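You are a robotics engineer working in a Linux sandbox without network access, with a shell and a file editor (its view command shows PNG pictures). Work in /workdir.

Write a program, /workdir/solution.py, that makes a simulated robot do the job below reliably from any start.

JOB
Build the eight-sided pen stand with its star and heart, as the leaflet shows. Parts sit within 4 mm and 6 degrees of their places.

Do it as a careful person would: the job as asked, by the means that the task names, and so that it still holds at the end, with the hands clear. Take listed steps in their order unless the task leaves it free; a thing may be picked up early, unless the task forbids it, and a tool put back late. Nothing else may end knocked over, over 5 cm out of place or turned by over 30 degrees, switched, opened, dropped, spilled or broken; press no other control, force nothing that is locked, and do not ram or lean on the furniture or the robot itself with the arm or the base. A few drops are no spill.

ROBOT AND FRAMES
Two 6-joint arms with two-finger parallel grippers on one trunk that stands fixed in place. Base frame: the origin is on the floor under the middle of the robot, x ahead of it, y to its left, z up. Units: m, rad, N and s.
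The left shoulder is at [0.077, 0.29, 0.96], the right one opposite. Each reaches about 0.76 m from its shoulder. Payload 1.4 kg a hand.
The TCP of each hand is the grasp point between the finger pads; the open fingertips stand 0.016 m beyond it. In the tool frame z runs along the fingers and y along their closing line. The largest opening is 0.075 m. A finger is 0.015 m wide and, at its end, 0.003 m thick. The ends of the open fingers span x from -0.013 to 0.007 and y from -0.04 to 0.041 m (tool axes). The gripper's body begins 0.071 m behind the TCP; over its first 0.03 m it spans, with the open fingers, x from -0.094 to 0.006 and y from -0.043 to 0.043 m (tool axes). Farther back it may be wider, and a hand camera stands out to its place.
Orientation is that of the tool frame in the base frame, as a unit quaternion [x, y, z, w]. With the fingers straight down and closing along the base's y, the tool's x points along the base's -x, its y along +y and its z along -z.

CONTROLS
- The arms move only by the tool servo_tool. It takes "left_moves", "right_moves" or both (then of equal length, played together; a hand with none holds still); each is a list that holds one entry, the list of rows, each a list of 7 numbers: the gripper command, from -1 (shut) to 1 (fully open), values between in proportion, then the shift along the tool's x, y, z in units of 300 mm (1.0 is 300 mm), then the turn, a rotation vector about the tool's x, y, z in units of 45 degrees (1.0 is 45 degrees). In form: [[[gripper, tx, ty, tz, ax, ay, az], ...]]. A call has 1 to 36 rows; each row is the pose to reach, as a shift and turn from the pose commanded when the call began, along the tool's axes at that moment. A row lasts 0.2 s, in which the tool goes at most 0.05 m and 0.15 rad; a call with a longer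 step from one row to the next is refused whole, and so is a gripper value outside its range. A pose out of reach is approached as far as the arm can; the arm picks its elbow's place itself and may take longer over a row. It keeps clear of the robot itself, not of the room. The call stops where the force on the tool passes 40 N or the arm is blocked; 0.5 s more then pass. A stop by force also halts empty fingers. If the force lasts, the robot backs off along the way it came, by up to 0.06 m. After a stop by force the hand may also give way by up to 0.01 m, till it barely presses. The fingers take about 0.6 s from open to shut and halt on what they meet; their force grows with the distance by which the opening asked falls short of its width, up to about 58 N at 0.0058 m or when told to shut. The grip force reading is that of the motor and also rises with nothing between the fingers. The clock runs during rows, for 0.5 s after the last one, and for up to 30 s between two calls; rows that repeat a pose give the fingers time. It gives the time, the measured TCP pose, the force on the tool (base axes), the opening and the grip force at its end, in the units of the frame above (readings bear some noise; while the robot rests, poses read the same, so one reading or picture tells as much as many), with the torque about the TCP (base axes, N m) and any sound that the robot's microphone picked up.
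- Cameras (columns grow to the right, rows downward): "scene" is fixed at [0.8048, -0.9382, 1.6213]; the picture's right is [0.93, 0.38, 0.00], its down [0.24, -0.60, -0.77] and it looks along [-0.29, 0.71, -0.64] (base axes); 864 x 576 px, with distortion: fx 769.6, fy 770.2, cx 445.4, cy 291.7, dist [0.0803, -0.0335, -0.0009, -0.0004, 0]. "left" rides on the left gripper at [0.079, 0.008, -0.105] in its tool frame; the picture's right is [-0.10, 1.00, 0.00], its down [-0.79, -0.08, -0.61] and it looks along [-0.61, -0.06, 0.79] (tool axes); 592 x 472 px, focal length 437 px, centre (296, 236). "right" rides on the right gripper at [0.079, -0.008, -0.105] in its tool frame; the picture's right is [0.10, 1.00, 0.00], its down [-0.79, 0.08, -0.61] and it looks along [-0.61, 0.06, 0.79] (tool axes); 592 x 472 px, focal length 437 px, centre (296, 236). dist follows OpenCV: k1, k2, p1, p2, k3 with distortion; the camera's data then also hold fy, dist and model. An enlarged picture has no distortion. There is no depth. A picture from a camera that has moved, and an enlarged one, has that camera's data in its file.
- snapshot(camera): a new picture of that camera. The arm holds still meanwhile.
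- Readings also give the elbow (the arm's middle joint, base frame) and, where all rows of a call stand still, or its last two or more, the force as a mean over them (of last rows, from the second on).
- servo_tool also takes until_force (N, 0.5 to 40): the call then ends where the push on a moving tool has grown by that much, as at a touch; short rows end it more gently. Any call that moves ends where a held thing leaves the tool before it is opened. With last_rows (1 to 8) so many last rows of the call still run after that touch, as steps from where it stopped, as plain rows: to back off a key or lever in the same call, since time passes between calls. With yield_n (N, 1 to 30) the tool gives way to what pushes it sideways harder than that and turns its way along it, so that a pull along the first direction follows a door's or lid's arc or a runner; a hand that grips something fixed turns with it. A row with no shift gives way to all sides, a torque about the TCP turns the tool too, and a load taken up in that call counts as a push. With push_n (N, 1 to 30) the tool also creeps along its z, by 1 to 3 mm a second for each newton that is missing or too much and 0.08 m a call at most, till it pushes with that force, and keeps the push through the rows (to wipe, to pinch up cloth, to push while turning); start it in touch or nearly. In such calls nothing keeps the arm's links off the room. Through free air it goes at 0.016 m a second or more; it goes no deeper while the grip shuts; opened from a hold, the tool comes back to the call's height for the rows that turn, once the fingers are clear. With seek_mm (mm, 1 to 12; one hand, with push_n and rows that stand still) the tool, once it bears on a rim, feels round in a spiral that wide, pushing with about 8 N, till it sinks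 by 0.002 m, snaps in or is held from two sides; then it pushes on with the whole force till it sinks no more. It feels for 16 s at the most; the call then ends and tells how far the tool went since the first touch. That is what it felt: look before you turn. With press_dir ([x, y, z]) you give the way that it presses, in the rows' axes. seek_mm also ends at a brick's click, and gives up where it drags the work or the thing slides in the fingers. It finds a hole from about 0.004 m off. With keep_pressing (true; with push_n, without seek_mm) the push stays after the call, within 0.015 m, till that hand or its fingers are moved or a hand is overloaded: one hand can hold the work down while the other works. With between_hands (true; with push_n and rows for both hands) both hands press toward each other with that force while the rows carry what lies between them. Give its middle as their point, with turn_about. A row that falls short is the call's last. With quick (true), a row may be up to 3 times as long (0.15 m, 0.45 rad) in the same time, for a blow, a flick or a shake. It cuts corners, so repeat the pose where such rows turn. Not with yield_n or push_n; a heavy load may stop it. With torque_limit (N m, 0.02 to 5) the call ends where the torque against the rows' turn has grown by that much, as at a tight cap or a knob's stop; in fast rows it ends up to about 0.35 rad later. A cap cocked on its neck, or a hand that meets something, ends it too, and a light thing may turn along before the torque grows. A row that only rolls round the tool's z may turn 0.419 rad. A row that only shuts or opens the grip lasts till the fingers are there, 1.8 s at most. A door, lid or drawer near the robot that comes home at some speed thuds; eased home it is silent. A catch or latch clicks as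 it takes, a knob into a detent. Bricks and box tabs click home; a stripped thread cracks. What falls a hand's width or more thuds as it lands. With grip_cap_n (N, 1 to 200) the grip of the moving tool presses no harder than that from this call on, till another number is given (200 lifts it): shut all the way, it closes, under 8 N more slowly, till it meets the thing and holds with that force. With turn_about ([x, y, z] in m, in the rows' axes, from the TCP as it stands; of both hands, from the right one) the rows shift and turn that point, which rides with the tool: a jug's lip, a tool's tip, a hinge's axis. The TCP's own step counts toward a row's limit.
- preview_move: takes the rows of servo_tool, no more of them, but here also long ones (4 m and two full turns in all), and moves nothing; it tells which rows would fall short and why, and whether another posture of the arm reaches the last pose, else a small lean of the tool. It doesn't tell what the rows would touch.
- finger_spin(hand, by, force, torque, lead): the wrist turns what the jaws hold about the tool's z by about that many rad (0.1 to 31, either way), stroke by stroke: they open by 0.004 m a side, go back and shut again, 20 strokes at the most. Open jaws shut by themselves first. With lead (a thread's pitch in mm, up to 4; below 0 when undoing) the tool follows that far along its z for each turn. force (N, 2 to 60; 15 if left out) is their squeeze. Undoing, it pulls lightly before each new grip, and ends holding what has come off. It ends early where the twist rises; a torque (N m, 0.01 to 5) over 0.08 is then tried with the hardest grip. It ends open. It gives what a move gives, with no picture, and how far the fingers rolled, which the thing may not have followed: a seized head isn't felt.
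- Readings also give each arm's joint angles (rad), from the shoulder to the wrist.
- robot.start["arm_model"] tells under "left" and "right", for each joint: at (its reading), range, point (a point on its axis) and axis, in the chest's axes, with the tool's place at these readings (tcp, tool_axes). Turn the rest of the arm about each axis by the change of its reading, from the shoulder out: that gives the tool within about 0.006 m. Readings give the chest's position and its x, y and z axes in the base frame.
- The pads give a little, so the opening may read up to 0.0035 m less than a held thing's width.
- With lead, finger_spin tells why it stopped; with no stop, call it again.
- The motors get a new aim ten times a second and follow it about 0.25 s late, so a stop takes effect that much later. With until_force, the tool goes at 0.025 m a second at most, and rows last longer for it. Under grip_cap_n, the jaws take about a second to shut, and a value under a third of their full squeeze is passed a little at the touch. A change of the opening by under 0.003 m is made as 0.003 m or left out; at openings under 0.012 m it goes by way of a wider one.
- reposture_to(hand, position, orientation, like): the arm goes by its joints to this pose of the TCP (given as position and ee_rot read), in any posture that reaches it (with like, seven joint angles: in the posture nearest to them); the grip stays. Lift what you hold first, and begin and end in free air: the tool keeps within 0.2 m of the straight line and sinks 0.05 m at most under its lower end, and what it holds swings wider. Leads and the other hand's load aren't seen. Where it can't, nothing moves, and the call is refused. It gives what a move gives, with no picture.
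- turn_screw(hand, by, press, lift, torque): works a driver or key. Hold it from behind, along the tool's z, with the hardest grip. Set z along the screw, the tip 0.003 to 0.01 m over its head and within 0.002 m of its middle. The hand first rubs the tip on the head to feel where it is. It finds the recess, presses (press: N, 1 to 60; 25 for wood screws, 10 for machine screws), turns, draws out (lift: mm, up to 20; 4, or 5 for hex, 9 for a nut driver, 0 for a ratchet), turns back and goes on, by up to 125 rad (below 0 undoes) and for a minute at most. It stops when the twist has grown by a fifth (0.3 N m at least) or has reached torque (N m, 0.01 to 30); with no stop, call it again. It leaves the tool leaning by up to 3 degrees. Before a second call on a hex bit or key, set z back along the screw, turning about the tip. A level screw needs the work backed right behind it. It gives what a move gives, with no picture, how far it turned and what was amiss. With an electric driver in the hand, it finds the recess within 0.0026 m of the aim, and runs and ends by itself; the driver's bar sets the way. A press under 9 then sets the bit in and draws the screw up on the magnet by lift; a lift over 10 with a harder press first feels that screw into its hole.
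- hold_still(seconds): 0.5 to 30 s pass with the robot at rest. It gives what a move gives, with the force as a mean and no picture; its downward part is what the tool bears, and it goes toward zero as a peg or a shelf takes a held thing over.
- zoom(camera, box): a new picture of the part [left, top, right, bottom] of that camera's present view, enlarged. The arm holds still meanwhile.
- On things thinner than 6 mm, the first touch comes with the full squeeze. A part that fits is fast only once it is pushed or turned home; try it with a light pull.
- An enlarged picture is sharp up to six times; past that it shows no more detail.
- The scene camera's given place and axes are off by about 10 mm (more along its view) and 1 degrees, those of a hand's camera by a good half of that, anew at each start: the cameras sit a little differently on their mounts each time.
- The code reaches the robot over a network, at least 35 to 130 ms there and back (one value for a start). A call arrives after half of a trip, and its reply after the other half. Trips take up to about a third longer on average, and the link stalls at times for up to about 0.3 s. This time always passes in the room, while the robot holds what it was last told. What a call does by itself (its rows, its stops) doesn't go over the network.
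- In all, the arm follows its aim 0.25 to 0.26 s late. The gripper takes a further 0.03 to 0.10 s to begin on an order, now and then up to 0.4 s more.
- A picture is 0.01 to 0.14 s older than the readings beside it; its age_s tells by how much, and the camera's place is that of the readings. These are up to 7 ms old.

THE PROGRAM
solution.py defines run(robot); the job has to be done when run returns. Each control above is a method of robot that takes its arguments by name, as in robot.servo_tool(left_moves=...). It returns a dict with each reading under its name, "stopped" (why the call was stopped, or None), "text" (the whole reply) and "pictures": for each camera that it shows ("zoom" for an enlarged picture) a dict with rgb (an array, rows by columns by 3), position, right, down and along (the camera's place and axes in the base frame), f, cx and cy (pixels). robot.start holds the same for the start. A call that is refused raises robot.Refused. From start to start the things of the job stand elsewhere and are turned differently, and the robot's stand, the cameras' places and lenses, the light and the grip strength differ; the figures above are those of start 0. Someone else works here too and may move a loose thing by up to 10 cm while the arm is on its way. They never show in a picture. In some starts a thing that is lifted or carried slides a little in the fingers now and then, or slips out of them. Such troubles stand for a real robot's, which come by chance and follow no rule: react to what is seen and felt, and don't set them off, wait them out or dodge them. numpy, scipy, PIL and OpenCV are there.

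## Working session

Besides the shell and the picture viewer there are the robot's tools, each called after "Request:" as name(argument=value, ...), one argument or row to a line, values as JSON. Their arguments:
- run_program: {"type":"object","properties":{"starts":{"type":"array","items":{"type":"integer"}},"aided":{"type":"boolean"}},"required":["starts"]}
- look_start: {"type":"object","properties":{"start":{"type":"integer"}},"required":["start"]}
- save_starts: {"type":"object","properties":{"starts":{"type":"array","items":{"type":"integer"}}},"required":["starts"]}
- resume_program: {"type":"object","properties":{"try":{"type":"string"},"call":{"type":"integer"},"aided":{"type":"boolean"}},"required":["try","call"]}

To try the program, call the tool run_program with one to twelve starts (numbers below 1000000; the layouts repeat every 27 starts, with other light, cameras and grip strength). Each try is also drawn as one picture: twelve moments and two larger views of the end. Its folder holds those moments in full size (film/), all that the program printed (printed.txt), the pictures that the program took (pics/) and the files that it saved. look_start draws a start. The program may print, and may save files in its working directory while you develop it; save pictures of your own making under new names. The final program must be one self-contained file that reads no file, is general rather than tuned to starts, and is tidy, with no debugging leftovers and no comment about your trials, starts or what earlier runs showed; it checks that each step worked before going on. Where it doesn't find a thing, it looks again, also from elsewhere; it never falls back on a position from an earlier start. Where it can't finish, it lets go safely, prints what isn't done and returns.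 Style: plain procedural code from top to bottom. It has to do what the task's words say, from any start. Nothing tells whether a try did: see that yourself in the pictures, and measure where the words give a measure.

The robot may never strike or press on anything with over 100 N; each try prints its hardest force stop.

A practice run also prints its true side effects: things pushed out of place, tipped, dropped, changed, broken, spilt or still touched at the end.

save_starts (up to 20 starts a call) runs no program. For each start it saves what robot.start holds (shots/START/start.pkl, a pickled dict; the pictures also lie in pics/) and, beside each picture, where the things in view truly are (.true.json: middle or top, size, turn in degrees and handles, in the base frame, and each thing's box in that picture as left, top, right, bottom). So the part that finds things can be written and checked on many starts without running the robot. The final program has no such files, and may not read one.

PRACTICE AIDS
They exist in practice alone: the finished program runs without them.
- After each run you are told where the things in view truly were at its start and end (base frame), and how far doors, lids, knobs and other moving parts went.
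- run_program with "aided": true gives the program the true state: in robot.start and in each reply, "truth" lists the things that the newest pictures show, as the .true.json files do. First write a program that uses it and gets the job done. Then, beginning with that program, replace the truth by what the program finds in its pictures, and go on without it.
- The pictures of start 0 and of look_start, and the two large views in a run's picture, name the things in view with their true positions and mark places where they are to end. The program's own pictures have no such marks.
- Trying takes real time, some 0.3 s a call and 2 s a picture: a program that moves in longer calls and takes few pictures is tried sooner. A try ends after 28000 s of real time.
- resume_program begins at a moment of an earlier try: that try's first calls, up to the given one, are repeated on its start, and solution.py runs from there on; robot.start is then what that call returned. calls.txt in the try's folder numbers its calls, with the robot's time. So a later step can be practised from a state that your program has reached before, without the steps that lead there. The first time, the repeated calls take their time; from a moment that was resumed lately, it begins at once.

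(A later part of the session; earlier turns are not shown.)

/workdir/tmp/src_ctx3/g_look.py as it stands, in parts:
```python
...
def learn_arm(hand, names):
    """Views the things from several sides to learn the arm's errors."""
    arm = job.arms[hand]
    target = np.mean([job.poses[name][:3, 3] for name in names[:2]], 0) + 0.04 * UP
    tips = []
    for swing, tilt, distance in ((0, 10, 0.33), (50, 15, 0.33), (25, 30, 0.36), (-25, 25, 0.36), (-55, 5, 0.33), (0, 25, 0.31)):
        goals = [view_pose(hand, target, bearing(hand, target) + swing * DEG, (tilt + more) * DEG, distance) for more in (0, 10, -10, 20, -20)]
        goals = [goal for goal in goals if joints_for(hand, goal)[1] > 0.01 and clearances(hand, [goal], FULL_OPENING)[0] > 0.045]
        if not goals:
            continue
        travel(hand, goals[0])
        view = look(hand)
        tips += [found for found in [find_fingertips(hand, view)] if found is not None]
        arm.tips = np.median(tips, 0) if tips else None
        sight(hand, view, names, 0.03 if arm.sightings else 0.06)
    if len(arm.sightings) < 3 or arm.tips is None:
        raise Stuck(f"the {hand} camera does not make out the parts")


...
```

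```bash
cd /workdir && sed -i 's/for more in (0, 10, -10, 20, -20)\]/for more in (0, 10, -10, 20, -20, 30, 40)]/' src/g_look.py && grep -n "for more in" src/g_look.py && cat src/a_geo.py src/b_shapes.py src/c_vision.py
```

```text
94:        goals = [view_pose(hand, target, bearing(hand, target) + swing * DEG, (tilt + more) * DEG, distance) for more in (0, 10, -10, 20, -20, 30, 40)]
from itertools import product
from types import SimpleNamespace

import cv2
import numpy as np
from scipy.optimize import least_squares
from scipy.spatial import cKDTree
from scipy.spatial.transform import Rotation

MM = 0.001
DEG = np.pi / 180
UP = np.array([0.0, 0.0, 1.0])


# ---------------------------------------------------------------- poses

def rot(vector):
    return Rotation.from_rotvec(vector).as_matrix()


def rotvec(matrix):
    return Rotation.from_matrix(matrix[:3, :3]).as_rotvec()


def pose(position=(0, 0, 0), axes=np.eye(3)):
    result = np.eye(4)
    result[:3, :3] = axes
    result[:3, 3] = position
    return result


def shift(x=0.0, y=0.0, z=0.0):
    return pose((x, y, z))


def turn(x=0.0, y=0.0, z=0.0):
    return pose(axes=rot((x, y, z)))


def lifted(frame, height):
    return shift(z=height) @ frame


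def inv(frame):
    return np.linalg.inv(frame)


def carry(frame, points):
    return np.asarray(points) @ frame[:3, :3].T + frame[:3, 3]


def wrap(angle, period=2 * np.pi):
    return (angle + period / 2) % period - period / 2


def yaw_of(frame):
    return np.arctan2(frame[1, 0], frame[0, 0])


def heading_of(tool_pose):
    """The level direction in which the fingers lean."""
    return np.arctan2(-tool_pose[0, 1], tool_pose[1, 1])


def lean_of(frame):
    return np.arccos(np.clip(frame[2, 2], -1, 1))


def unit(vectors):
    return vectors / np.maximum(np.linalg.norm(vectors, axis=-1, keepdims=True), 1e-12)


# ---------------------------------------------------------------- shapes of the parts (outlines in mm)

OTHER, DARK, MAGENTA, PINK, RED, WOOD, PALE, YELLOW, GREEN, STRIPED, EITHER = range(11)
SHOWS_AS = np.eye(11, dtype=np.float32)
SHOWS_AS[STRIPED, [WOOD, PALE, YELLOW]] = SHOWS_AS[EITHER, [PALE, GREEN]] = 1
SHOWS_AS[WOOD, PALE] = SHOWS_AS[PALE, WOOD] = 0.4
SHOWS_AS[MAGENTA, PINK] = 0.6
SHOWS_AS[PINK, MAGENTA] = SHOWS_AS[PINK, RED] = 0.2
STANDING = turn(x=90 * DEG)


def prism(outline, low, high, colour, frame=np.eye(4)):
    """A convex solid: its bounding planes, and points along its edges with their directions."""
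    outline = np.asarray(outline, float) * MM
    low, high = low * MM, high * MM
    sides = np.roll(outline, -1, 0) - outline
    normals = unit(sides[:, ::-1] * [1, -1])
    normals *= np.sign(((outline - outline.mean(0)) * normals).sum())
    planes = np.r_[np.c_[normals, np.zeros(len(outline)), -(normals * outline).sum(1)],
                   [[0, 0, 1, -high], [0, 0, -1, low]]]
    edges = [(np.r_[corner, z], np.r_[side, 0]) for corner, side in zip(outline, sides) for z in (low, high)]
    edges += [(np.r_[corner, low], (high - low) * UP) for corner in outline]
    points, ways = [], []
    for start, way in edges:
        count = max(1, round(np.linalg.norm(way) / (2.5 * MM)))
        points += [start + way * (k + 0.5) / count for k in range(count)]
        ways += [way] * count
    points = carry(frame, points)
    middle = (points.min(0) + points.max(0)) / 2
    return dict(planes=planes @ inv(frame), points=points, ways=unit(np.array(ways)) @ frame[:3, :3].T,
                middle=middle, radius=np.linalg.norm(points - middle, axis=1).max() + 2 * MM, colour=colour)


def box(x0, x1, y0, y1):
    return [(x0, y0), (x1, y0), (x1, y1), (x0, y1)]


def circle(radius, count=32, centre=(0, 0)):
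    angles = (np.arange(count) + 0.5) * 2 * np.pi / count
    return np.c_[np.cos(angles), np.sin(angles)] * radius + centre


def octagon_wall(inner, outer, low, high, colour):
    slope = np.tan(22.5 * DEG)
    side = [(inner, -inner * slope), (outer, -outer * slope), (outer, outer * slope), (inner, inner * slope)]
    return [prism(side, low, high, colour, turn(z=k * 45 * DEG)) for k in range(8)]


def base_shape():
    """The origin lies on the table, under the middle of the ring; the block lies toward -x."""
    post = [(29.3, 10.15), (34.8, 10.15), (34.8, 14.41), (31.78, 17.43), (27.9, 13.54)]
    return ([prism(box(-104, 52, -52, 52), 0, 13.6, STRIPED), prism(box(-94, -62, -42, 42), 13.6, 29.6, WOOD),
             prism(circle(29.3 / np.cos(22.5 * DEG), 8), 13.6, 29.6, WOOD),
             prism(circle(24.5, 16), 29.6, 37.8, WOOD), prism(circle(21.7, 16), 37.8, 41.4, WOOD)]
            + [prism(post, 13.6, 29.6, WOOD, turn(z=k * 45 * DEG)) for k in range(8)]
            + octagon_wall(34.8, 42, 13.6, 29.6, MAGENTA))


def stave_shape(colour, width=19.5, thick=4, length=114):
    """The origin is the middle of the foot; the faces look along y."""
    radius = width / 4
    angles = np.linspace(0, np.pi, 6)
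    stick = np.r_[[(-radius, 0), (radius, 0)], np.c_[np.cos(angles), np.sin(angles)] * radius + (0, length - radius)]
    return [prism(stick + (side * radius, 0), -thick / 2, thick / 2, colour, STANDING) for side in (-1, 1)]


def star_shape():
    tips = [26.8 * np.array([np.sin(a), np.cos(a)]) for a in np.arange(5) * 72 * DEG]
    dips = [11.5 * np.array([np.sin(a), np.cos(a)]) for a in (np.arange(5) * 72 + 36) * DEG]
    return [prism(box(-4.75, 4.75, 0, 105), -1, 1, PALE, STANDING)] + [
        prism(np.array([(0, 0), dips[k - 1], tips[k], dips[k]]) + (0, 110.2), -2.5, 2.5, YELLOW, STANDING)
        for k in range(5)]


def heart_shape():
    lobe = np.array([(0, 42), (13, 54), (18.5, 62), (19.5, 68), (17, 74.5), (10, 77), (3.5, 74.5), (0, 69)])
    return [prism(box(-4.75, 4.75, 0, 55), -1, 1, PALE, STANDING)] + [
        prism(lobe * (side, 1), -2.5, 2.5, RED, STANDING) for side in (-1, 1)]


SHAPES = dict(base=base_shape(), holder=[prism(box(-52, 52, -112, 112), 0, 20, WOOD)],
              liner=[prism(circle(28.05, 40), 0, 72, PINK)],
              rim=octagon_wall(26.5, 36, 11, 17.6, MAGENTA) + octagon_wall(36, 40, 0, 17.5, MAGENTA),
              plain=stave_shape(PALE), green=stave_shape(GREEN), stave=stave_shape(EITHER),
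              star=star_shape(), heart=heart_shape())

TABLE = 0.74
HOLDER_SLOTS = [(x, y) for x in (27, -27) for y in (-92, -46, 0, 46)]
SLOUCH = turn(x=-2.7 * DEG)


def in_holder(x, y):
    return shift(x * MM, (y + 0.3) * MM, 6 * MM) @ SLOUCH


def full_holder(frame):
    return ([("holder", frame), ("star", frame @ in_holder(-30, 96)), ("heart", frame @ in_holder(30, 96))]
            + [("stave", frame @ in_holder(*slot)) for slot in HOLDER_SLOTS])


# ---------------------------------------------------------------- matching shapes with pictures
# A view holds a picture, its colour classes and its camera. A thing is a pair (kind, pose).

NEIGHBOURS = np.array([(x, y, 0) for x in (0, -8, 8) for y in (0, -6, 6, -12, 12)] + [(0, 0, z) for z in (-12, -24, 12)]) * MM
WIDE = [6 * MM] * 3 + [1 * DEG, 6 * DEG, 1 * DEG]


def white_of(rgb):
    pixels = rgb.reshape(-1, 3).astype(np.float32)
    level = pixels.sum(1)
    return np.median(pixels[(level >= np.median(level)) & (pixels.max(1) < 252)], 0)


def make_view(picture, white):
    rgb = cv2.GaussianBlur(picture["rgb"].astype(np.float32), (0, 0), 0.7) / white
    hue, strength, light = cv2.split(cv2.cvtColor(rgb, cv2.COLOR_RGB2HSV))
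    hue = (hue + 180) % 360 - 180
    classes = np.select(
        [(light < 0.12) | ((light < 0.45) & (strength < 0.3)), strength < 0.19, hue < -80, hue < -37, hue < -12,
         hue < 14, (hue > 43) & (hue < 60) & (strength > 0.7), hue < 38, hue < 68, hue < 150],
        [DARK, OTHER, OTHER, MAGENTA, PINK, RED, YELLOW, WOOD, PALE, GREEN], OTHER).astype(np.uint8)
    left, _, right = np.linalg.svd(np.c_[picture["right"], picture["down"], picture["along"]])
    return dict(rgb=rgb, classes=classes, f=picture["f"], centre=np.array([picture["cx"], picture["cy"]]) - 0.5,
                size=np.array(classes.shape[::-1]), camera=pose(picture["position"], left @ right))


def project(view, points):
    seen = carry(inv(view["camera"]), points)
    return view["centre"] + view["f"] * seen[..., :2] / np.maximum(seen[..., 2:], 0.005)


def rays_of(view, pixels):
    flat = (pixels - view["centre"]) / view["f"]
    return unit(np.c_[flat, np.ones(len(flat))]) @ view["camera"][:3, :3].T


def within(view, pixels, margin=0):
    return ((pixels >= margin) & (pixels <= view["size"] - 1 - margin)).all(-1)


def classes_at(view, pixels):
    spot = np.clip(np.rint(pixels).astype(int), 0, view["size"] - 1)
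    return view["classes"][spot[..., 1], spot[..., 0]]


def trace(view, pixels, things):
    """Distance, colour and number of the first thing that each pixel's ray meets."""
    rays = rays_of(view, pixels)
    depth, colour, owner = np.full(len(rays), np.inf), np.full(len(rays), OTHER), np.full(len(rays), -1)
    for number, (kind, frame) in enumerate(things):
        eye, ways = carry(inv(frame), view["camera"][:3, 3]), rays @ frame[:3, :3]
        for solid in SHAPES[kind]:
            middle = solid["middle"] - eye
            near = np.flatnonzero(ways @ middle > np.sqrt(max(middle @ middle - solid["radius"] ** 2, 0)))
            slope = ways[near] @ solid["planes"][:, :3].T + 1e-12
            reach = -(solid["planes"][:, :3] @ eye + solid["planes"][:, 3]) / slope
            enter, leave = np.where(slope < 0, reach, 0).max(1), np.where(slope > 0, reach, 9).min(1)
            hit = (enter < leave) & (enter < depth[near])
            depth[near[hit]], colour[near[hit]], owner[near[hit]] = enter[hit], solid["colour"], number
    return depth, colour, owner


def outline_of(view, things, others):
    """Visible edge points of the things at which two colours meet, with those colours."""
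    points = np.vstack([carry(frame, solid["points"]) for kind, frame in things for solid in SHAPES[kind]])
    ways = np.vstack([solid["ways"] @ frame[:3, :3].T for kind, frame in things for solid in SHAPES[kind]])
    pixels = project(view, points)
    keep = within(view, pixels, 2) & (classes_at(view, pixels) != DARK)
    points, ways, pixels = points[keep], ways[keep], pixels[keep]
    normals = unit(project(view, points + 1e-4 * ways) - pixels)[:, ::-1] * [1, -1]
    distance = np.linalg.norm(points - view["camera"][:3, 3], axis=1)
    step = normals * (0.06 * MM * view["f"] / distance)[:, None]
    depth, colour, _ = (x.reshape(2, -1) for x in trace(view, np.r_[pixels - step, pixels + step], things + others))
    keep = (colour[0] != colour[1]) & (np.abs(depth.min(0) - distance) < 4.5 * MM)
    return points[keep], normals[keep], colour[0, keep], colour[1, keep]


def find_edges(view, outline, reach):
    """Looks across each edge point for the change between its two colours. Gives offsets and weights."""
    points, normals, before, after = outline
    step = max(0.5, reach / 20)
    gap = max(2, round(2 / step))
    count = int(reach / step) + 3 * gap
    offsets = np.arange(-count, count + 1) * step
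    spots = (project(view, points)[:, None] + offsets[None, :, None] * normals[:, None]).astype(np.float32)
    seen = classes_at(view, spots)
    first, second = SHOWS_AS[before[:, None], seen], SHOWS_AS[after[:, None], seen]
    lit = seen != DARK
    first, second = (np.where((before == OTHER)[:, None], np.maximum(first, 0.6 * lit * (second == 0)), first),
                     np.where((after == OTHER)[:, None], np.maximum(second, 0.6 * lit * (first == 0)), second))
    fits = (np.roll(first, gap, 1) + np.roll(first, 2 * gap, 1)) * (np.roll(second, -gap, 1) + np.roll(second, -2 * gap, 1)) / 4
    colours = cv2.remap(view["rgb"], spots[..., 0], spots[..., 1], cv2.INTER_LINEAR, borderMode=cv2.BORDER_REPLICATE)
    slope = np.linalg.norm(np.roll(colours, -2, 1) - np.roll(colours, 2, 1), axis=2)
    peak = (slope >= np.roll(slope, 1, 1)) & (slope > np.roll(slope, -1, 1)) & (np.abs(offsets) <= reach)
    score = peak * fits * np.minimum(slope / 0.15, 1) * np.sqrt(slope) * np.exp(-0.7 * (offsets / reach) ** 2)
    rows, best = np.arange(len(points)), np.clip(score.argmax(1), 1, len(offsets) - 2)
    a, b, c = slope[rows, best - 1], slope[rows, best], slope[rows, best + 1]
    found = offsets[best] + step * np.clip(0.5 * (a - c) / np.minimum(a - 2 * b + c, -1e-6), -1, 1)
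    return found, (score[rows, best] > 0) * fits[rows, best] * np.minimum(b / 0.1, 1)


def fit(views, things, others, reaches, spread, pivot=None):
    """Moves the things as one body till their edges match the views.

    Reaches are the search widths of the rounds, in m; spread is how far the pivot, or else the first thing, may be off
    (three shifts, three turns, in its own axes). Gives the motion and the share of edge points that match.
    """
    origin, change = things[0][1] if pivot is None else pivot, np.zeros(6)
    shares = []
    for reach in reaches:
        here = origin @ pose(change[:3], rot(change[3:]))
        slopes, errors, weights, widths = [np.zeros((0, 6))], [[]], [[]], [[]]
        for view in views:
            outline = outline_of(view, moved(here @ inv(origin), things), others)
            points, normals = outline[:2]
            if len(points) < 4:
                continue
            pixels = project(view, points)
            scale = view["f"] / np.linalg.norm(points - view["camera"][:3, 3], axis=1).mean()
            found, weight = find_edges(view, outline, max(reach * scale, 1.5))
            nudges = [origin @ pose(x[:3], rot(x[3:])) @ inv(here) for x in change + 1e-5 * np.eye(6)]
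            slopes.append(np.array([((project(view, carry(nudge, points)) - pixels) * normals).sum(1)
                                    for nudge in nudges]).T / (1e-5 * scale))
            errors.append(found / scale)
            weights.append(weight)
            widths.append(np.full(len(points), max(reach / 4, 0.4 / scale)))
        slopes, errors, weights, widths = (np.concatenate(x) for x in (slopes, errors, weights, widths))
        if (weights > 0).sum() < 8:
            return np.eye(4), 0.0
        step, stiffness = np.zeros(6), 1 / np.square(spread)
        for softness in (4, 2, 1, 1, 1, 1):
            trust = weights / (1 + ((errors - slopes @ step) / (softness * widths)) ** 2) ** 2 / (3 * widths) ** 2
            step = np.linalg.solve(slopes.T * trust @ slopes + np.diag(stiffness), slopes.T @ (trust * errors) - stiffness * change)
        change += step
        shares.append(np.mean((weights > 0.1) & (np.abs(errors - slopes @ step) < 2.5 * widths)))
    return origin @ pose(change[:3], rot(change[3:])) @ inv(origin), max(shares[-3:])


def agreement(views, things, others):
    """How many edge points of the things match the views, less half of those that don't."""
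    matches = [find_edges(view, outline, max(MM * view["f"] / distance_to(view, things), 1.5))[1] > 0.1
               for view in views for outline in [outline_of(view, things, others)] if len(outline[0])]
    return sum(match.sum() - 0.5 * (~match).sum() for match in matches)


def best_fit(views, things, others, doubt, spread, pivot):
    """As fit; where the doubt is wide and the match poor, it is tried from places round about as well."""
    best = fit(views, things, others, reaches_for(2.5 * doubt), spread, pivot)
    if doubt < 4 * MM or best[1] > 0.9:
        return best
    to_beat = 1.15 * agreement(views, moved(best[0], things), others) + 12
    for offset in NEIGHBOURS:
        step = pose(things[0][1][:3, :3] @ offset)
        motion, share = fit(views, moved(step, things), others, reaches_for(0.02), np.maximum(spread, WIDE), step @ pivot)
        merit = agreement(views, moved(motion @ step, things), others)
        if merit > to_beat:
            best, to_beat = (motion @ step, share), merit
    return best


def gain(view, points, things, instead):
    """How much better, on average, some things explain the colours at these points than others would instead."""
    pixels = project(view, points)
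    first, second = (SHOWS_AS[trace(view, pixels, guess)[1], classes_at(view, pixels)] for guess in (things, instead))
    return np.mean((first - second) * within(view, pixels))


def points_of(things, every=5):
    return np.vstack([carry(frame, solid["points"][::every]) for kind, frame in things for solid in SHAPES[kind]])


def middle_of(kind):
    return points_of([(kind, np.eye(4))], 1)[:, 2].max() / 2


def slide(view, things, others, reach):
    """The shift in pixels, up to reach, that lays the things' colours best over the picture, and its merit."""
    corners = project(view, points_of(things))
    low, high = np.maximum(corners.min(0), -reach), np.minimum(corners.max(0), view["size"] + reach)
    if (high - low).min() < 4:
        return np.zeros(2), 0.0
    cell = max(1.5, np.sqrt(np.prod(high - low)) / 70)
    low, high = low - 3 * cell, high + 3 * cell
    grid = np.stack(np.meshgrid(np.arange(low[0], high[0], cell), np.arange(low[1], high[1], cell)), -1)
    _, colour, owner = (x.reshape(grid.shape[:2]) for x in trace(view, grid.reshape(-1, 2), things + others))
    own = (owner >= 0) & (owner < len(things))
    count = int(reach / cell) + 1
    wide = np.stack(np.meshgrid(*(low[i] + cell * np.arange(-count, grid.shape[1 - i] + count) for i in (0, 1))), -1)
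    seen, valid = classes_at(view, wide), within(view, wide)
    score, full = np.zeros((2 * count + 1, 2 * count + 1), np.float32), 1e-6
    for wanted in np.unique(colour[own]):
        mask = own & (colour == wanted)
        unlike = (cv2.dilate(mask.astype(np.uint8), np.ones((7, 7))) > 0) & (SHOWS_AS[colour] @ SHOWS_AS[wanted] < 0.9)
        template = (mask - 0.6 * unlike * min(1, mask.sum() / max(unlike.sum(), 1))) / np.sqrt(mask.sum() + 30)
        shown = np.where(valid & (seen != DARK), SHOWS_AS[wanted, seen], 0.3)
        score += cv2.matchTemplate(shown.astype(np.float32), template.astype(np.float32), cv2.TM_CCORR)
        full += template[mask].sum()
    offsets = np.stack(np.meshgrid(*[np.arange(-count, count + 1) * cell] * 2), -1)
    best = np.unravel_index((score - 0.05 * full * np.square(offsets / reach).sum(-1)).argmax(), score.shape)
    return offsets[best], score[best] / full


def distance_to(view, things):
    return np.linalg.norm(np.mean([frame[:3, 3] for _, frame in things], 0) - view["camera"][:3, 3])


def reaches_for(doubt):
    return [r * MM for r in (12, 8, 6, 4, 3, 2, 1.2, 0.8) if r * MM <= max(doubt / 2.5, 3 * MM)]


def on_level(view, pixel, height):
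    ray, eye = rays_of(view, np.array([pixel]))[0], view["camera"][:3, 3]
    return eye + ray * (height - eye[2]) / min(ray[2], -0.05)


def moved(motion, things):
    return [(kind, motion @ frame) for kind, frame in things]


def slide_level(view, things, others, doubt):
    """The level shift, up to doubt (m), that lays the things best over the picture, and its merit."""
    offset, merit = slide(view, things, others, doubt * view["f"] / distance_to(view, things))
    middle = things[0][1][:3, 3]
    return pose(on_level(view, project(view, middle) + offset, middle[2]) - middle), merit


def aim_camera(view, things, others, doubt):
    """Corrects the view's camera, which may be off by doubt (m, at the things), so that the things match."""
    if doubt > 4 * MM:
        x, y = slide(view, things, others, doubt * view["f"] / distance_to(view, things))[0] / view["f"]
        view["camera"] = view["camera"] @ turn(y, -x, 0)
    motion, share = fit([view], things, others, reaches_for(doubt), [doubt] * 3 + [min(doubt / 0.3, 4 * DEG)] * 3)
    view["camera"] = inv(motion) @ view["camera"]
    return share


def patches_of(view, colour, span, others):
    """The pixels round which a colour, as far as the other things don't explain it, is densest over a span (m)."""
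    shown = SHOWS_AS[colour, view["classes"]]
    rows, columns = np.nonzero(shown)
    _, expected, owner = trace(view, np.c_[columns, rows], others)
    shown[rows, columns] *= (owner < 0) | ((expected == WOOD) & (SHOWS_AS[WOOD, view["classes"][rows, columns]] < 1))
    blur = span * view["f"] / 6
    density = cv2.GaussianBlur(shown, (0, 0), blur)
    while density.max() > 0.1:
        pixel = np.unravel_index(density.argmax(), density.shape)[::-1]
        cv2.circle(density, [int(x) for x in pixel], int(4 * blur), 0, -1)
        yield pixel


def search(view, things, others, colour, period):
    """Tries things that rest on a level at every patch of a colour. Gives the motions, the likeliest first."""
    own = np.vstack([carry(frame, solid["points"]) for kind, frame in things for solid in SHAPES[kind]
                     if solid["colour"] == colour])
    middle, span = own.mean(0), np.ptp(own, axis=0)[:2].max()
    tries = []
    for pixel in patches_of(view, colour, min(span, 0.09), others):
        spot = on_level(view, pixel, middle[2])
        if spot[0] < 0.2 or np.hypot(*spot[:2]) > 0.9:
            continue
        turns = []
        for angle in np.arange(0, period, min(15 * DEG, 0.03 / span)):
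            motion = pose(spot) @ turn(z=angle) @ pose(-middle)
            step, merit = slide_level(view, moved(motion, things), others, max(0.4 * span, 0.05))
            turns.append((merit, step @ motion))
        tries.append(max(turns, key=lambda entry: entry[0]))
    return [motion for merit, motion in sorted(tries, key=lambda entry: -entry[0]) if merit > 0.3]
```

```bash
cd /workdir && cat src/d_arm.py src/e_robot.py src/f_space.py
```

```text
# ---------------------------------------------------------------- the arms' geometry and its errors

SIDE = dict(right=1, left=-1)
JOINT_LOW = np.array([-2.583, -1.536, 0.035, -1.536, 0.035, -2.059])
JOINT_HIGH = np.array([3.019, 2.059, 3.054, 1.536, 3.107, 2.059])
UPPER_ARM, FOREARM, FOREARM_SET, WRIST_LINK = 0.264, 0.245, 0.06, 0.074
TCP_FROM_WRIST = np.array([0.044, 0, 0.1663])
# An arm's errors: six joint offsets, the shift and turn of its camera, the shift and turn of its foot.
ERROR_SPREAD = np.r_[[0.04] * 6, [0.006] * 3, [0.01] * 3, [0.015] * 3, [0.004] * 3]


def shoulder(hand):
    return np.array([0.06, -0.3 * SIDE[hand], 0.96])


def about(axis, angle, position=(0, 0, 0)):
    result = np.eye(4)
    i, j = (axis + 1) % 3, (axis + 2) % 3
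    result[i, i] = result[j, j] = np.cos(angle)
    result[j, i], result[i, j] = np.sin(angle), -np.sin(angle)
    result[:3, 3] = position
    return result


def forward(hand, q):
    side = SIDE[hand]
    return (about(2, side * q[0], shoulder(hand)) @ about(1, q[1], (0.02, 0, 0)) @ about(1, q[2], (0, 0, UPPER_ARM))
            @ about(1, q[3], (-FOREARM_SET, 0, FOREARM)) @ about(0, side * (q[4] - np.pi / 2), (0, 0, WRIST_LINK))
            @ about(2, side * q[5]) @ pose(TCP_FROM_WRIST))


def backward(hand, frame):
    """The joint angles for a tool pose, and how much farther the elbow could stretch."""
    side = SIDE[hand]
    wrist = frame[:3, 3] - frame[:3, :3] @ TCP_FROM_WRIST - shoulder(hand)
    bearing = np.arctan2(wrist[1], wrist[0])
    axes = (about(2, -bearing) @ frame)[:3, :3]
    pitch = np.arctan2(axes[0, 2], axes[2, 2]) % (2 * np.pi)
    out = np.hypot(*wrist[:2]) - 0.02 - WRIST_LINK * np.sin(pitch)
    high = wrist[2] - WRIST_LINK * np.cos(pitch)
    lower, kink = np.hypot(FOREARM, FOREARM_SET), np.arctan2(FOREARM_SET, FOREARM)
    bend = np.arccos(np.clip((out ** 2 + high ** 2 - UPPER_ARM ** 2 - lower ** 2) / (2 * UPPER_ARM * lower), -1, 1))
    lift = np.arctan2(out, high) - np.arctan2(lower * np.sin(bend), UPPER_ARM + lower * np.cos(bend))
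    q = [side * bearing, lift, bend + kink, pitch - lift - bend - kink,
         np.pi / 2 + side * np.arcsin(np.clip(-axes[1, 2], -1, 1)), side * np.arctan2(axes[1, 0], axes[1, 1])]
    return np.array(q), UPPER_ARM + lower - np.hypot(out, high)


def foot_of(errors):
    return pose(errors[12:15], rot(errors[15:18]))


def true_tool(hand, q, errors):
    return foot_of(errors) @ forward(hand, q + errors[:6])


def true_mount(mount, errors):
    return mount @ pose(errors[6:9], rot(errors[9:12]))


# ---------------------------------------------------------------- moving the arms

job = SimpleNamespace()
SHAKE = np.array([0.012, 0.03, -0.03, 0.025, 0.012, 0.012])
LAG = np.array([0.0042, 0.017, 0.012, 0.014, 0.0075, 0.005])
FULL_OPENING = 0.075


class Stuck(Exception):
    """A step cannot be finished."""


def call(control, **arguments):
    reply = getattr(job.robot, control)(**arguments)
    if "left_position" in reply:
        job.reading = reply
    return reply


def read_tool(hand):
    return pose(job.reading[hand + "_position"], Rotation.from_quat(job.reading[hand + "_ee_rot"]).as_matrix())


def joints(hand):
    return backward(hand, read_tool(hand))[0]


def tool_at(hand, q):
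    return true_tool(hand, q, job.arms[hand].errors)


def tool(hand):
    return tool_at(hand, joints(hand))


def opening(hand):
    return job.reading[hand + "_width"]


def joints_for(hand, frame):
    """The joint readings at which the tool truly has this pose, and the margin (m) by which it is in reach."""
    errors = job.arms[hand].errors
    q, slack = backward(hand, inv(foot_of(errors)) @ frame)
    q = q - errors[:6]
    wrist = carry(frame, -TCP_FROM_WRIST)[:2]
    off_body = min(np.hypot(*(wrist - shoulder(hand)[:2])) - 0.17, np.hypot(*wrist) - 0.1)
    stretch = backward(hand, forward(hand, q))[1] if q[2] > 0.3 else -0.01
    return q, min(slack, stretch, 0.1 * np.minimum(q - JOINT_LOW, JOINT_HIGH - q).min(), off_body)


def in_reach(hand, frames):
    return all(joints_for(hand, frame)[1] > 6 * MM for frame in frames)


def hand_pose(point, heading, tilt):
    """The TCP at a point; the fingers, leaning by tilt from straight down, point along the heading and close across it."""
    return pose(point) @ turn(z=heading) @ turn(y=-tilt) @ np.diag([-1.0, 1, -1, 1])


def bearing(hand, point):
    return np.arctan2(*(point - shoulder(hand))[1::-1])


def send(hand, commands, **options):
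    """Sends joint angles as rows."""
    arm = job.arms[hand]
    while len(commands):
        steps = [inv(forward(hand, arm.sent)) @ forward(hand, q) for q in commands[:36]]
        count = next((k for k, step in enumerate(steps) if np.linalg.norm(rotvec(step)) > 2.6), len(steps))
        rows = [[float(x) for x in (arm.grip, *step[:3, 3] / 0.3, *rotvec(step) / (45 * DEG))] for step in steps[:count]]
        reply = call("servo_tool", **{hand + "_moves": [rows]}, **options)
        arm.sent, commands = commands[count - 1], commands[count:]
        if reply["stopped"] or "out of reach" in reply["text"]:
            for each in job.arms if reply["stopped"] else [hand]:
                job.arms[each].aim = job.arms[each].sent = joints(each)
            if "left the tool" in reply["text"]:
                arm.load = None
            raise Stuck(f"the {hand} arm was stopped: {reply['stopped'] or 'out of reach'}")


def play(hand, path):
    """Moves along joint angles, each joint led by what its friction holds back."""
    arm = job.arms[hand]
    lead, commands = arm.sent - arm.sag - arm.aim, []
    for q in path:
        lead = np.clip(lead + np.clip(4 * (q - arm.aim), -0.6 * LAG, 0.6 * LAG), -LAG, LAG)
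        commands.append(q + lead + arm.sag)
        arm.aim = q
    send(hand, commands)


def eased(count):
    return (1 - np.cos(np.pi * np.arange(1, count + 1) / count)) / 2


def gap_between(first, second):
    return np.linalg.norm((second - first)[:3, 3]), np.linalg.norm(rotvec(inv(first) @ second))


def between(first, second, part):
    return pose(first[:3, 3] + part * (second - first)[:3, 3], first[:3, :3] @ rot(part * rotvec(inv(first) @ second)))


def paced(hand, curve, pace):
    """Joint angles along a curve (from 0 to 1), eased, with at most pace (m) or 3 * pace (rad) a row."""
    frames = [forward(hand, curve(part)) for part in np.linspace(0, 1, 21)]
    fastest = max(max(far, turned / 3) for far, turned in map(gap_between, frames, frames[1:])) * 20
    return [curve(part) for part in eased(max(2, int(np.ceil(fastest * np.pi / 2 / pace))))]


def straight(hand, start, goal, pace):
    first = tool_at(hand, start)
    return paced(hand, lambda part: joints_for(hand, between(first, goal, part))[0], pace)


def step_through(hand, *goals, pace=0.003):
    """Moves through these poses in short, even steps."""
    start, path = tool_at(hand, job.arms[hand].aim), []
    for goal in goals:
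        far, turned = gap_between(start, goal)
        count = max(3, int(np.ceil(max(far, turned / 3) / pace)))
        path += [joints_for(hand, between(start, goal, (k + 1) / count))[0] for k in range(count)]
        start = goal
    play(hand, path)


def nudge(hand, goal):
    """Moves to a nearby pose from where the tool has really got to."""
    job.arms[hand].aim = joints(hand)
    step_through(hand, goal, pace=0.002)


def shaken(q, strength=1.0, count=18):
    """Commands that wiggle ever less about a posture, so that the joints' friction doesn't hold them off it."""
    return [q + SHAKE * strength * (-1) ** k * (1 - k / count) for k in range(count + 1)]


def settle(hand, goal, within_mm=1.5, tries=2):
    """Brings the tool to a nearby pose in spite of the friction."""
    arm = job.arms[hand]
    wanted = joints_for(hand, goal)[0]
    for _ in range(tries):
        send(hand, [q + arm.sag for q in straight(hand, arm.aim, goal, 0.012) + shaken(wanted)])
        arm.aim = joints(hand)
        far, turned = gap_between(tool(hand), goal)
        arm.sag = np.clip(arm.sag + 0.4 * (wanted - arm.aim), -0.04, 0.04)
        if max(far, 0.1 * turned) < within_mm * MM:
            return


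def grip(hand, width, force=200, rows=4):
    """Sets the fingers' opening and the most that they squeeze. Gives the opening that they reach."""
    arm = job.arms[hand]
    arm.grip = float(np.clip(2 * width / FULL_OPENING - 1, -1, 1))
    send(hand, [arm.sent] * rows, grip_cap_n=force)
    return opening(hand)


# ---------------------------------------------------------------- keeping clear of things

HULLS = dict(
    base=[prism(box(-104, 52, -52, 52), 0, 13, 0), prism(box(-94, -62, -42, 42), 0, 29, 0),
          prism(circle(45.5, 8), 0, 29, 0), prism(circle(26, 8), 0, 41, 0)],
    holder=SHAPES["holder"], liner=[prism(circle(29, 12), 0, 72, 0)], rim=[prism(circle(43.3, 8), 0, 18, 0)],
    star=[prism(box(-5, 5, -2, 2), 0, 90, 0), prism(box(-26, 26, -2.5, 2.5), 88, 137, 0)],
    heart=[prism(box(-5, 5, -2, 2), 0, 45, 0), prism(box(-20, 20, -2.5, 2.5), 42, 77, 0)],
    **{kind: [prism(box(-10, 10, -2, 2), 0, 114, 0)] for kind in ("plain", "green", "stave")})
BLADE = [(15.5, -6), (8, -13), (0, -21), (-10, -31), (-20, -42), (-33, -60), (-44, -97)]


def hand_points(width):
    """Points on the fingers, the gripper's body, the wrist and the camera, in the tool's axes."""
    points = [(x, side * (width / MM / 2 + thick), z) for z, edge in BLADE for side in (-1, 1)
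              for x in np.linspace(edge, 5.5, int(2 - edge / 16)) for thick in (0, 3 + 0.33 * (15.5 - z))]
    points += [(x, y, z) for x in np.linspace(-97, 7, 6) for y in np.linspace(-43, 43, 5) for z in (-56, -85)]
    points += [(x, y, z) for x, y in circle(29, 8, (-44, 0)) for z in (-110, -135, -160, -190)]
    points += [(x, 0, -124) for x in (0, 20, 40, 60)]
    points += [(81 + x, y, -123 + z) for x, z in ((15, 0), (0, 15), (-15, 0), (0, -15)) for y in (-18, 0, 18)]
    return np.array(points) * MM


def hull_points(things):
    return np.vstack([carry(frame, hull["points"][::4]) for kind, frame in things for hull in HULLS[kind]])


def gaps_to(points, things):
    """How far each point is at least from the things."""
    gaps = np.full(len(points), 0.2)
    for kind, frame in things:
        for hull in HULLS[kind]:
            near = np.flatnonzero(np.linalg.norm(points - carry(frame, hull["middle"]), axis=1) < hull["radius"] + 0.05)
            planes = hull["planes"] @ inv(frame)
            gaps[near] = np.minimum(gaps[near], (points[near] @ planes[:, :3].T + planes[:, 3]).max(1))
    return gaps


def other_hand(hand):
    return "left" if hand == "right" else "right"


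def things_of(names):
    return [(job.kinds[name], job.poses[name]) for name in names]


def standing(*but):
    """The names of the things whose place is known, apart from those in a hand."""
    return [name for name in job.poses if name not in but and all(name != arm.load for arm in job.arms.values())]


def group_of(name):
    """A thing and what stands in it."""
    return [name] + [other for other in standing() if job.stands_in.get(other) == name]


def loaded_points(hand, width):
    arm = job.arms[hand]
    load = [hull_points([(job.kinds[arm.load], arm.hold)])] if arm.load else []
    return np.vstack([hand_points(width)] + load)


def clearances(hand, frames, width, but=()):
    """For each tool pose, the least gap from the hand and its load to the things, the table and the other hand."""
    own = loaded_points(hand, width)
    points = np.vstack([carry(frame, own) for frame in frames])
    other = other_hand(hand)
    neighbour = cKDTree(carry(tool(other), loaded_points(other, opening(other))))
    gaps = np.minimum(gaps_to(points, things_of(standing(*but))), points[:, 2] - TABLE)
    gaps = np.minimum(gaps, neighbour.query(points, distance_upper_bound=0.08)[0] - 0.025)
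    return gaps.reshape(len(frames), -1).min(1)


def raised(hand, frame, height, back):
    """The pose lifted, and drawn toward the shoulder by back or by as much more as its reach asks."""
    inward = -turn(z=bearing(hand, frame[:3, 3]))[:3, 0]
    choices = [pose(height * UP + inward * (back + more)) @ frame for more in np.arange(0, 0.2, 0.01)]
    return next((choice for choice in choices if joints_for(hand, choice)[1] > 0.003), frame)


def travel(hand, goal, pace=0.04):
    """Goes to a pose in free air, over or round what is in the way."""
    arm = job.arms[hand]
    start, width = tool_at(hand, arm.aim), opening(hand)
    if joints_for(hand, goal)[1] < 0:
        raise Stuck(f"the {hand} hand cannot reach a pose that it needs")
    needed = min(0.02, clearances(hand, [start, goal], width).min() - 2 * MM)
    routes = []
    for level, back in [(0, 0)] + [(level, back) for back in (0, 0.06, 0.14) for level in (0.86, 0.9, 0.94, 0.98, 1.02)]:
        ends = [raised(hand, end, max(level - end[2, 3], 0), back) for end in (start, goal)]
        first, last = (joints_for(hand, end)[0] for end in ends)
        route = paced(hand, lambda part: first + part * (last - first), pace)
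        if level:
            route = straight(hand, arm.aim, ends[0], 0.6 * pace) + route + straight(hand, last, goal, 0.6 * pace)
        else:
            route = paced(hand, lambda part: arm.aim + part * (joints_for(hand, goal)[0] - arm.aim), pace)
        fine = [a + part * (b - a) for a, b in zip([arm.aim] + route, route) for part in (1 / 3, 2 / 3, 1)]
        routes.append((clearances(hand, [tool_at(hand, q) for q in fine], width).min(), route))
        if routes[-1][0] >= needed:
            break
    gap, route = max(routes, key=lambda entry: entry[0])
    if gap < min(needed, 4 * MM):
        raise Stuck(f"the {hand} hand finds no free way")
    play(hand, route)
```

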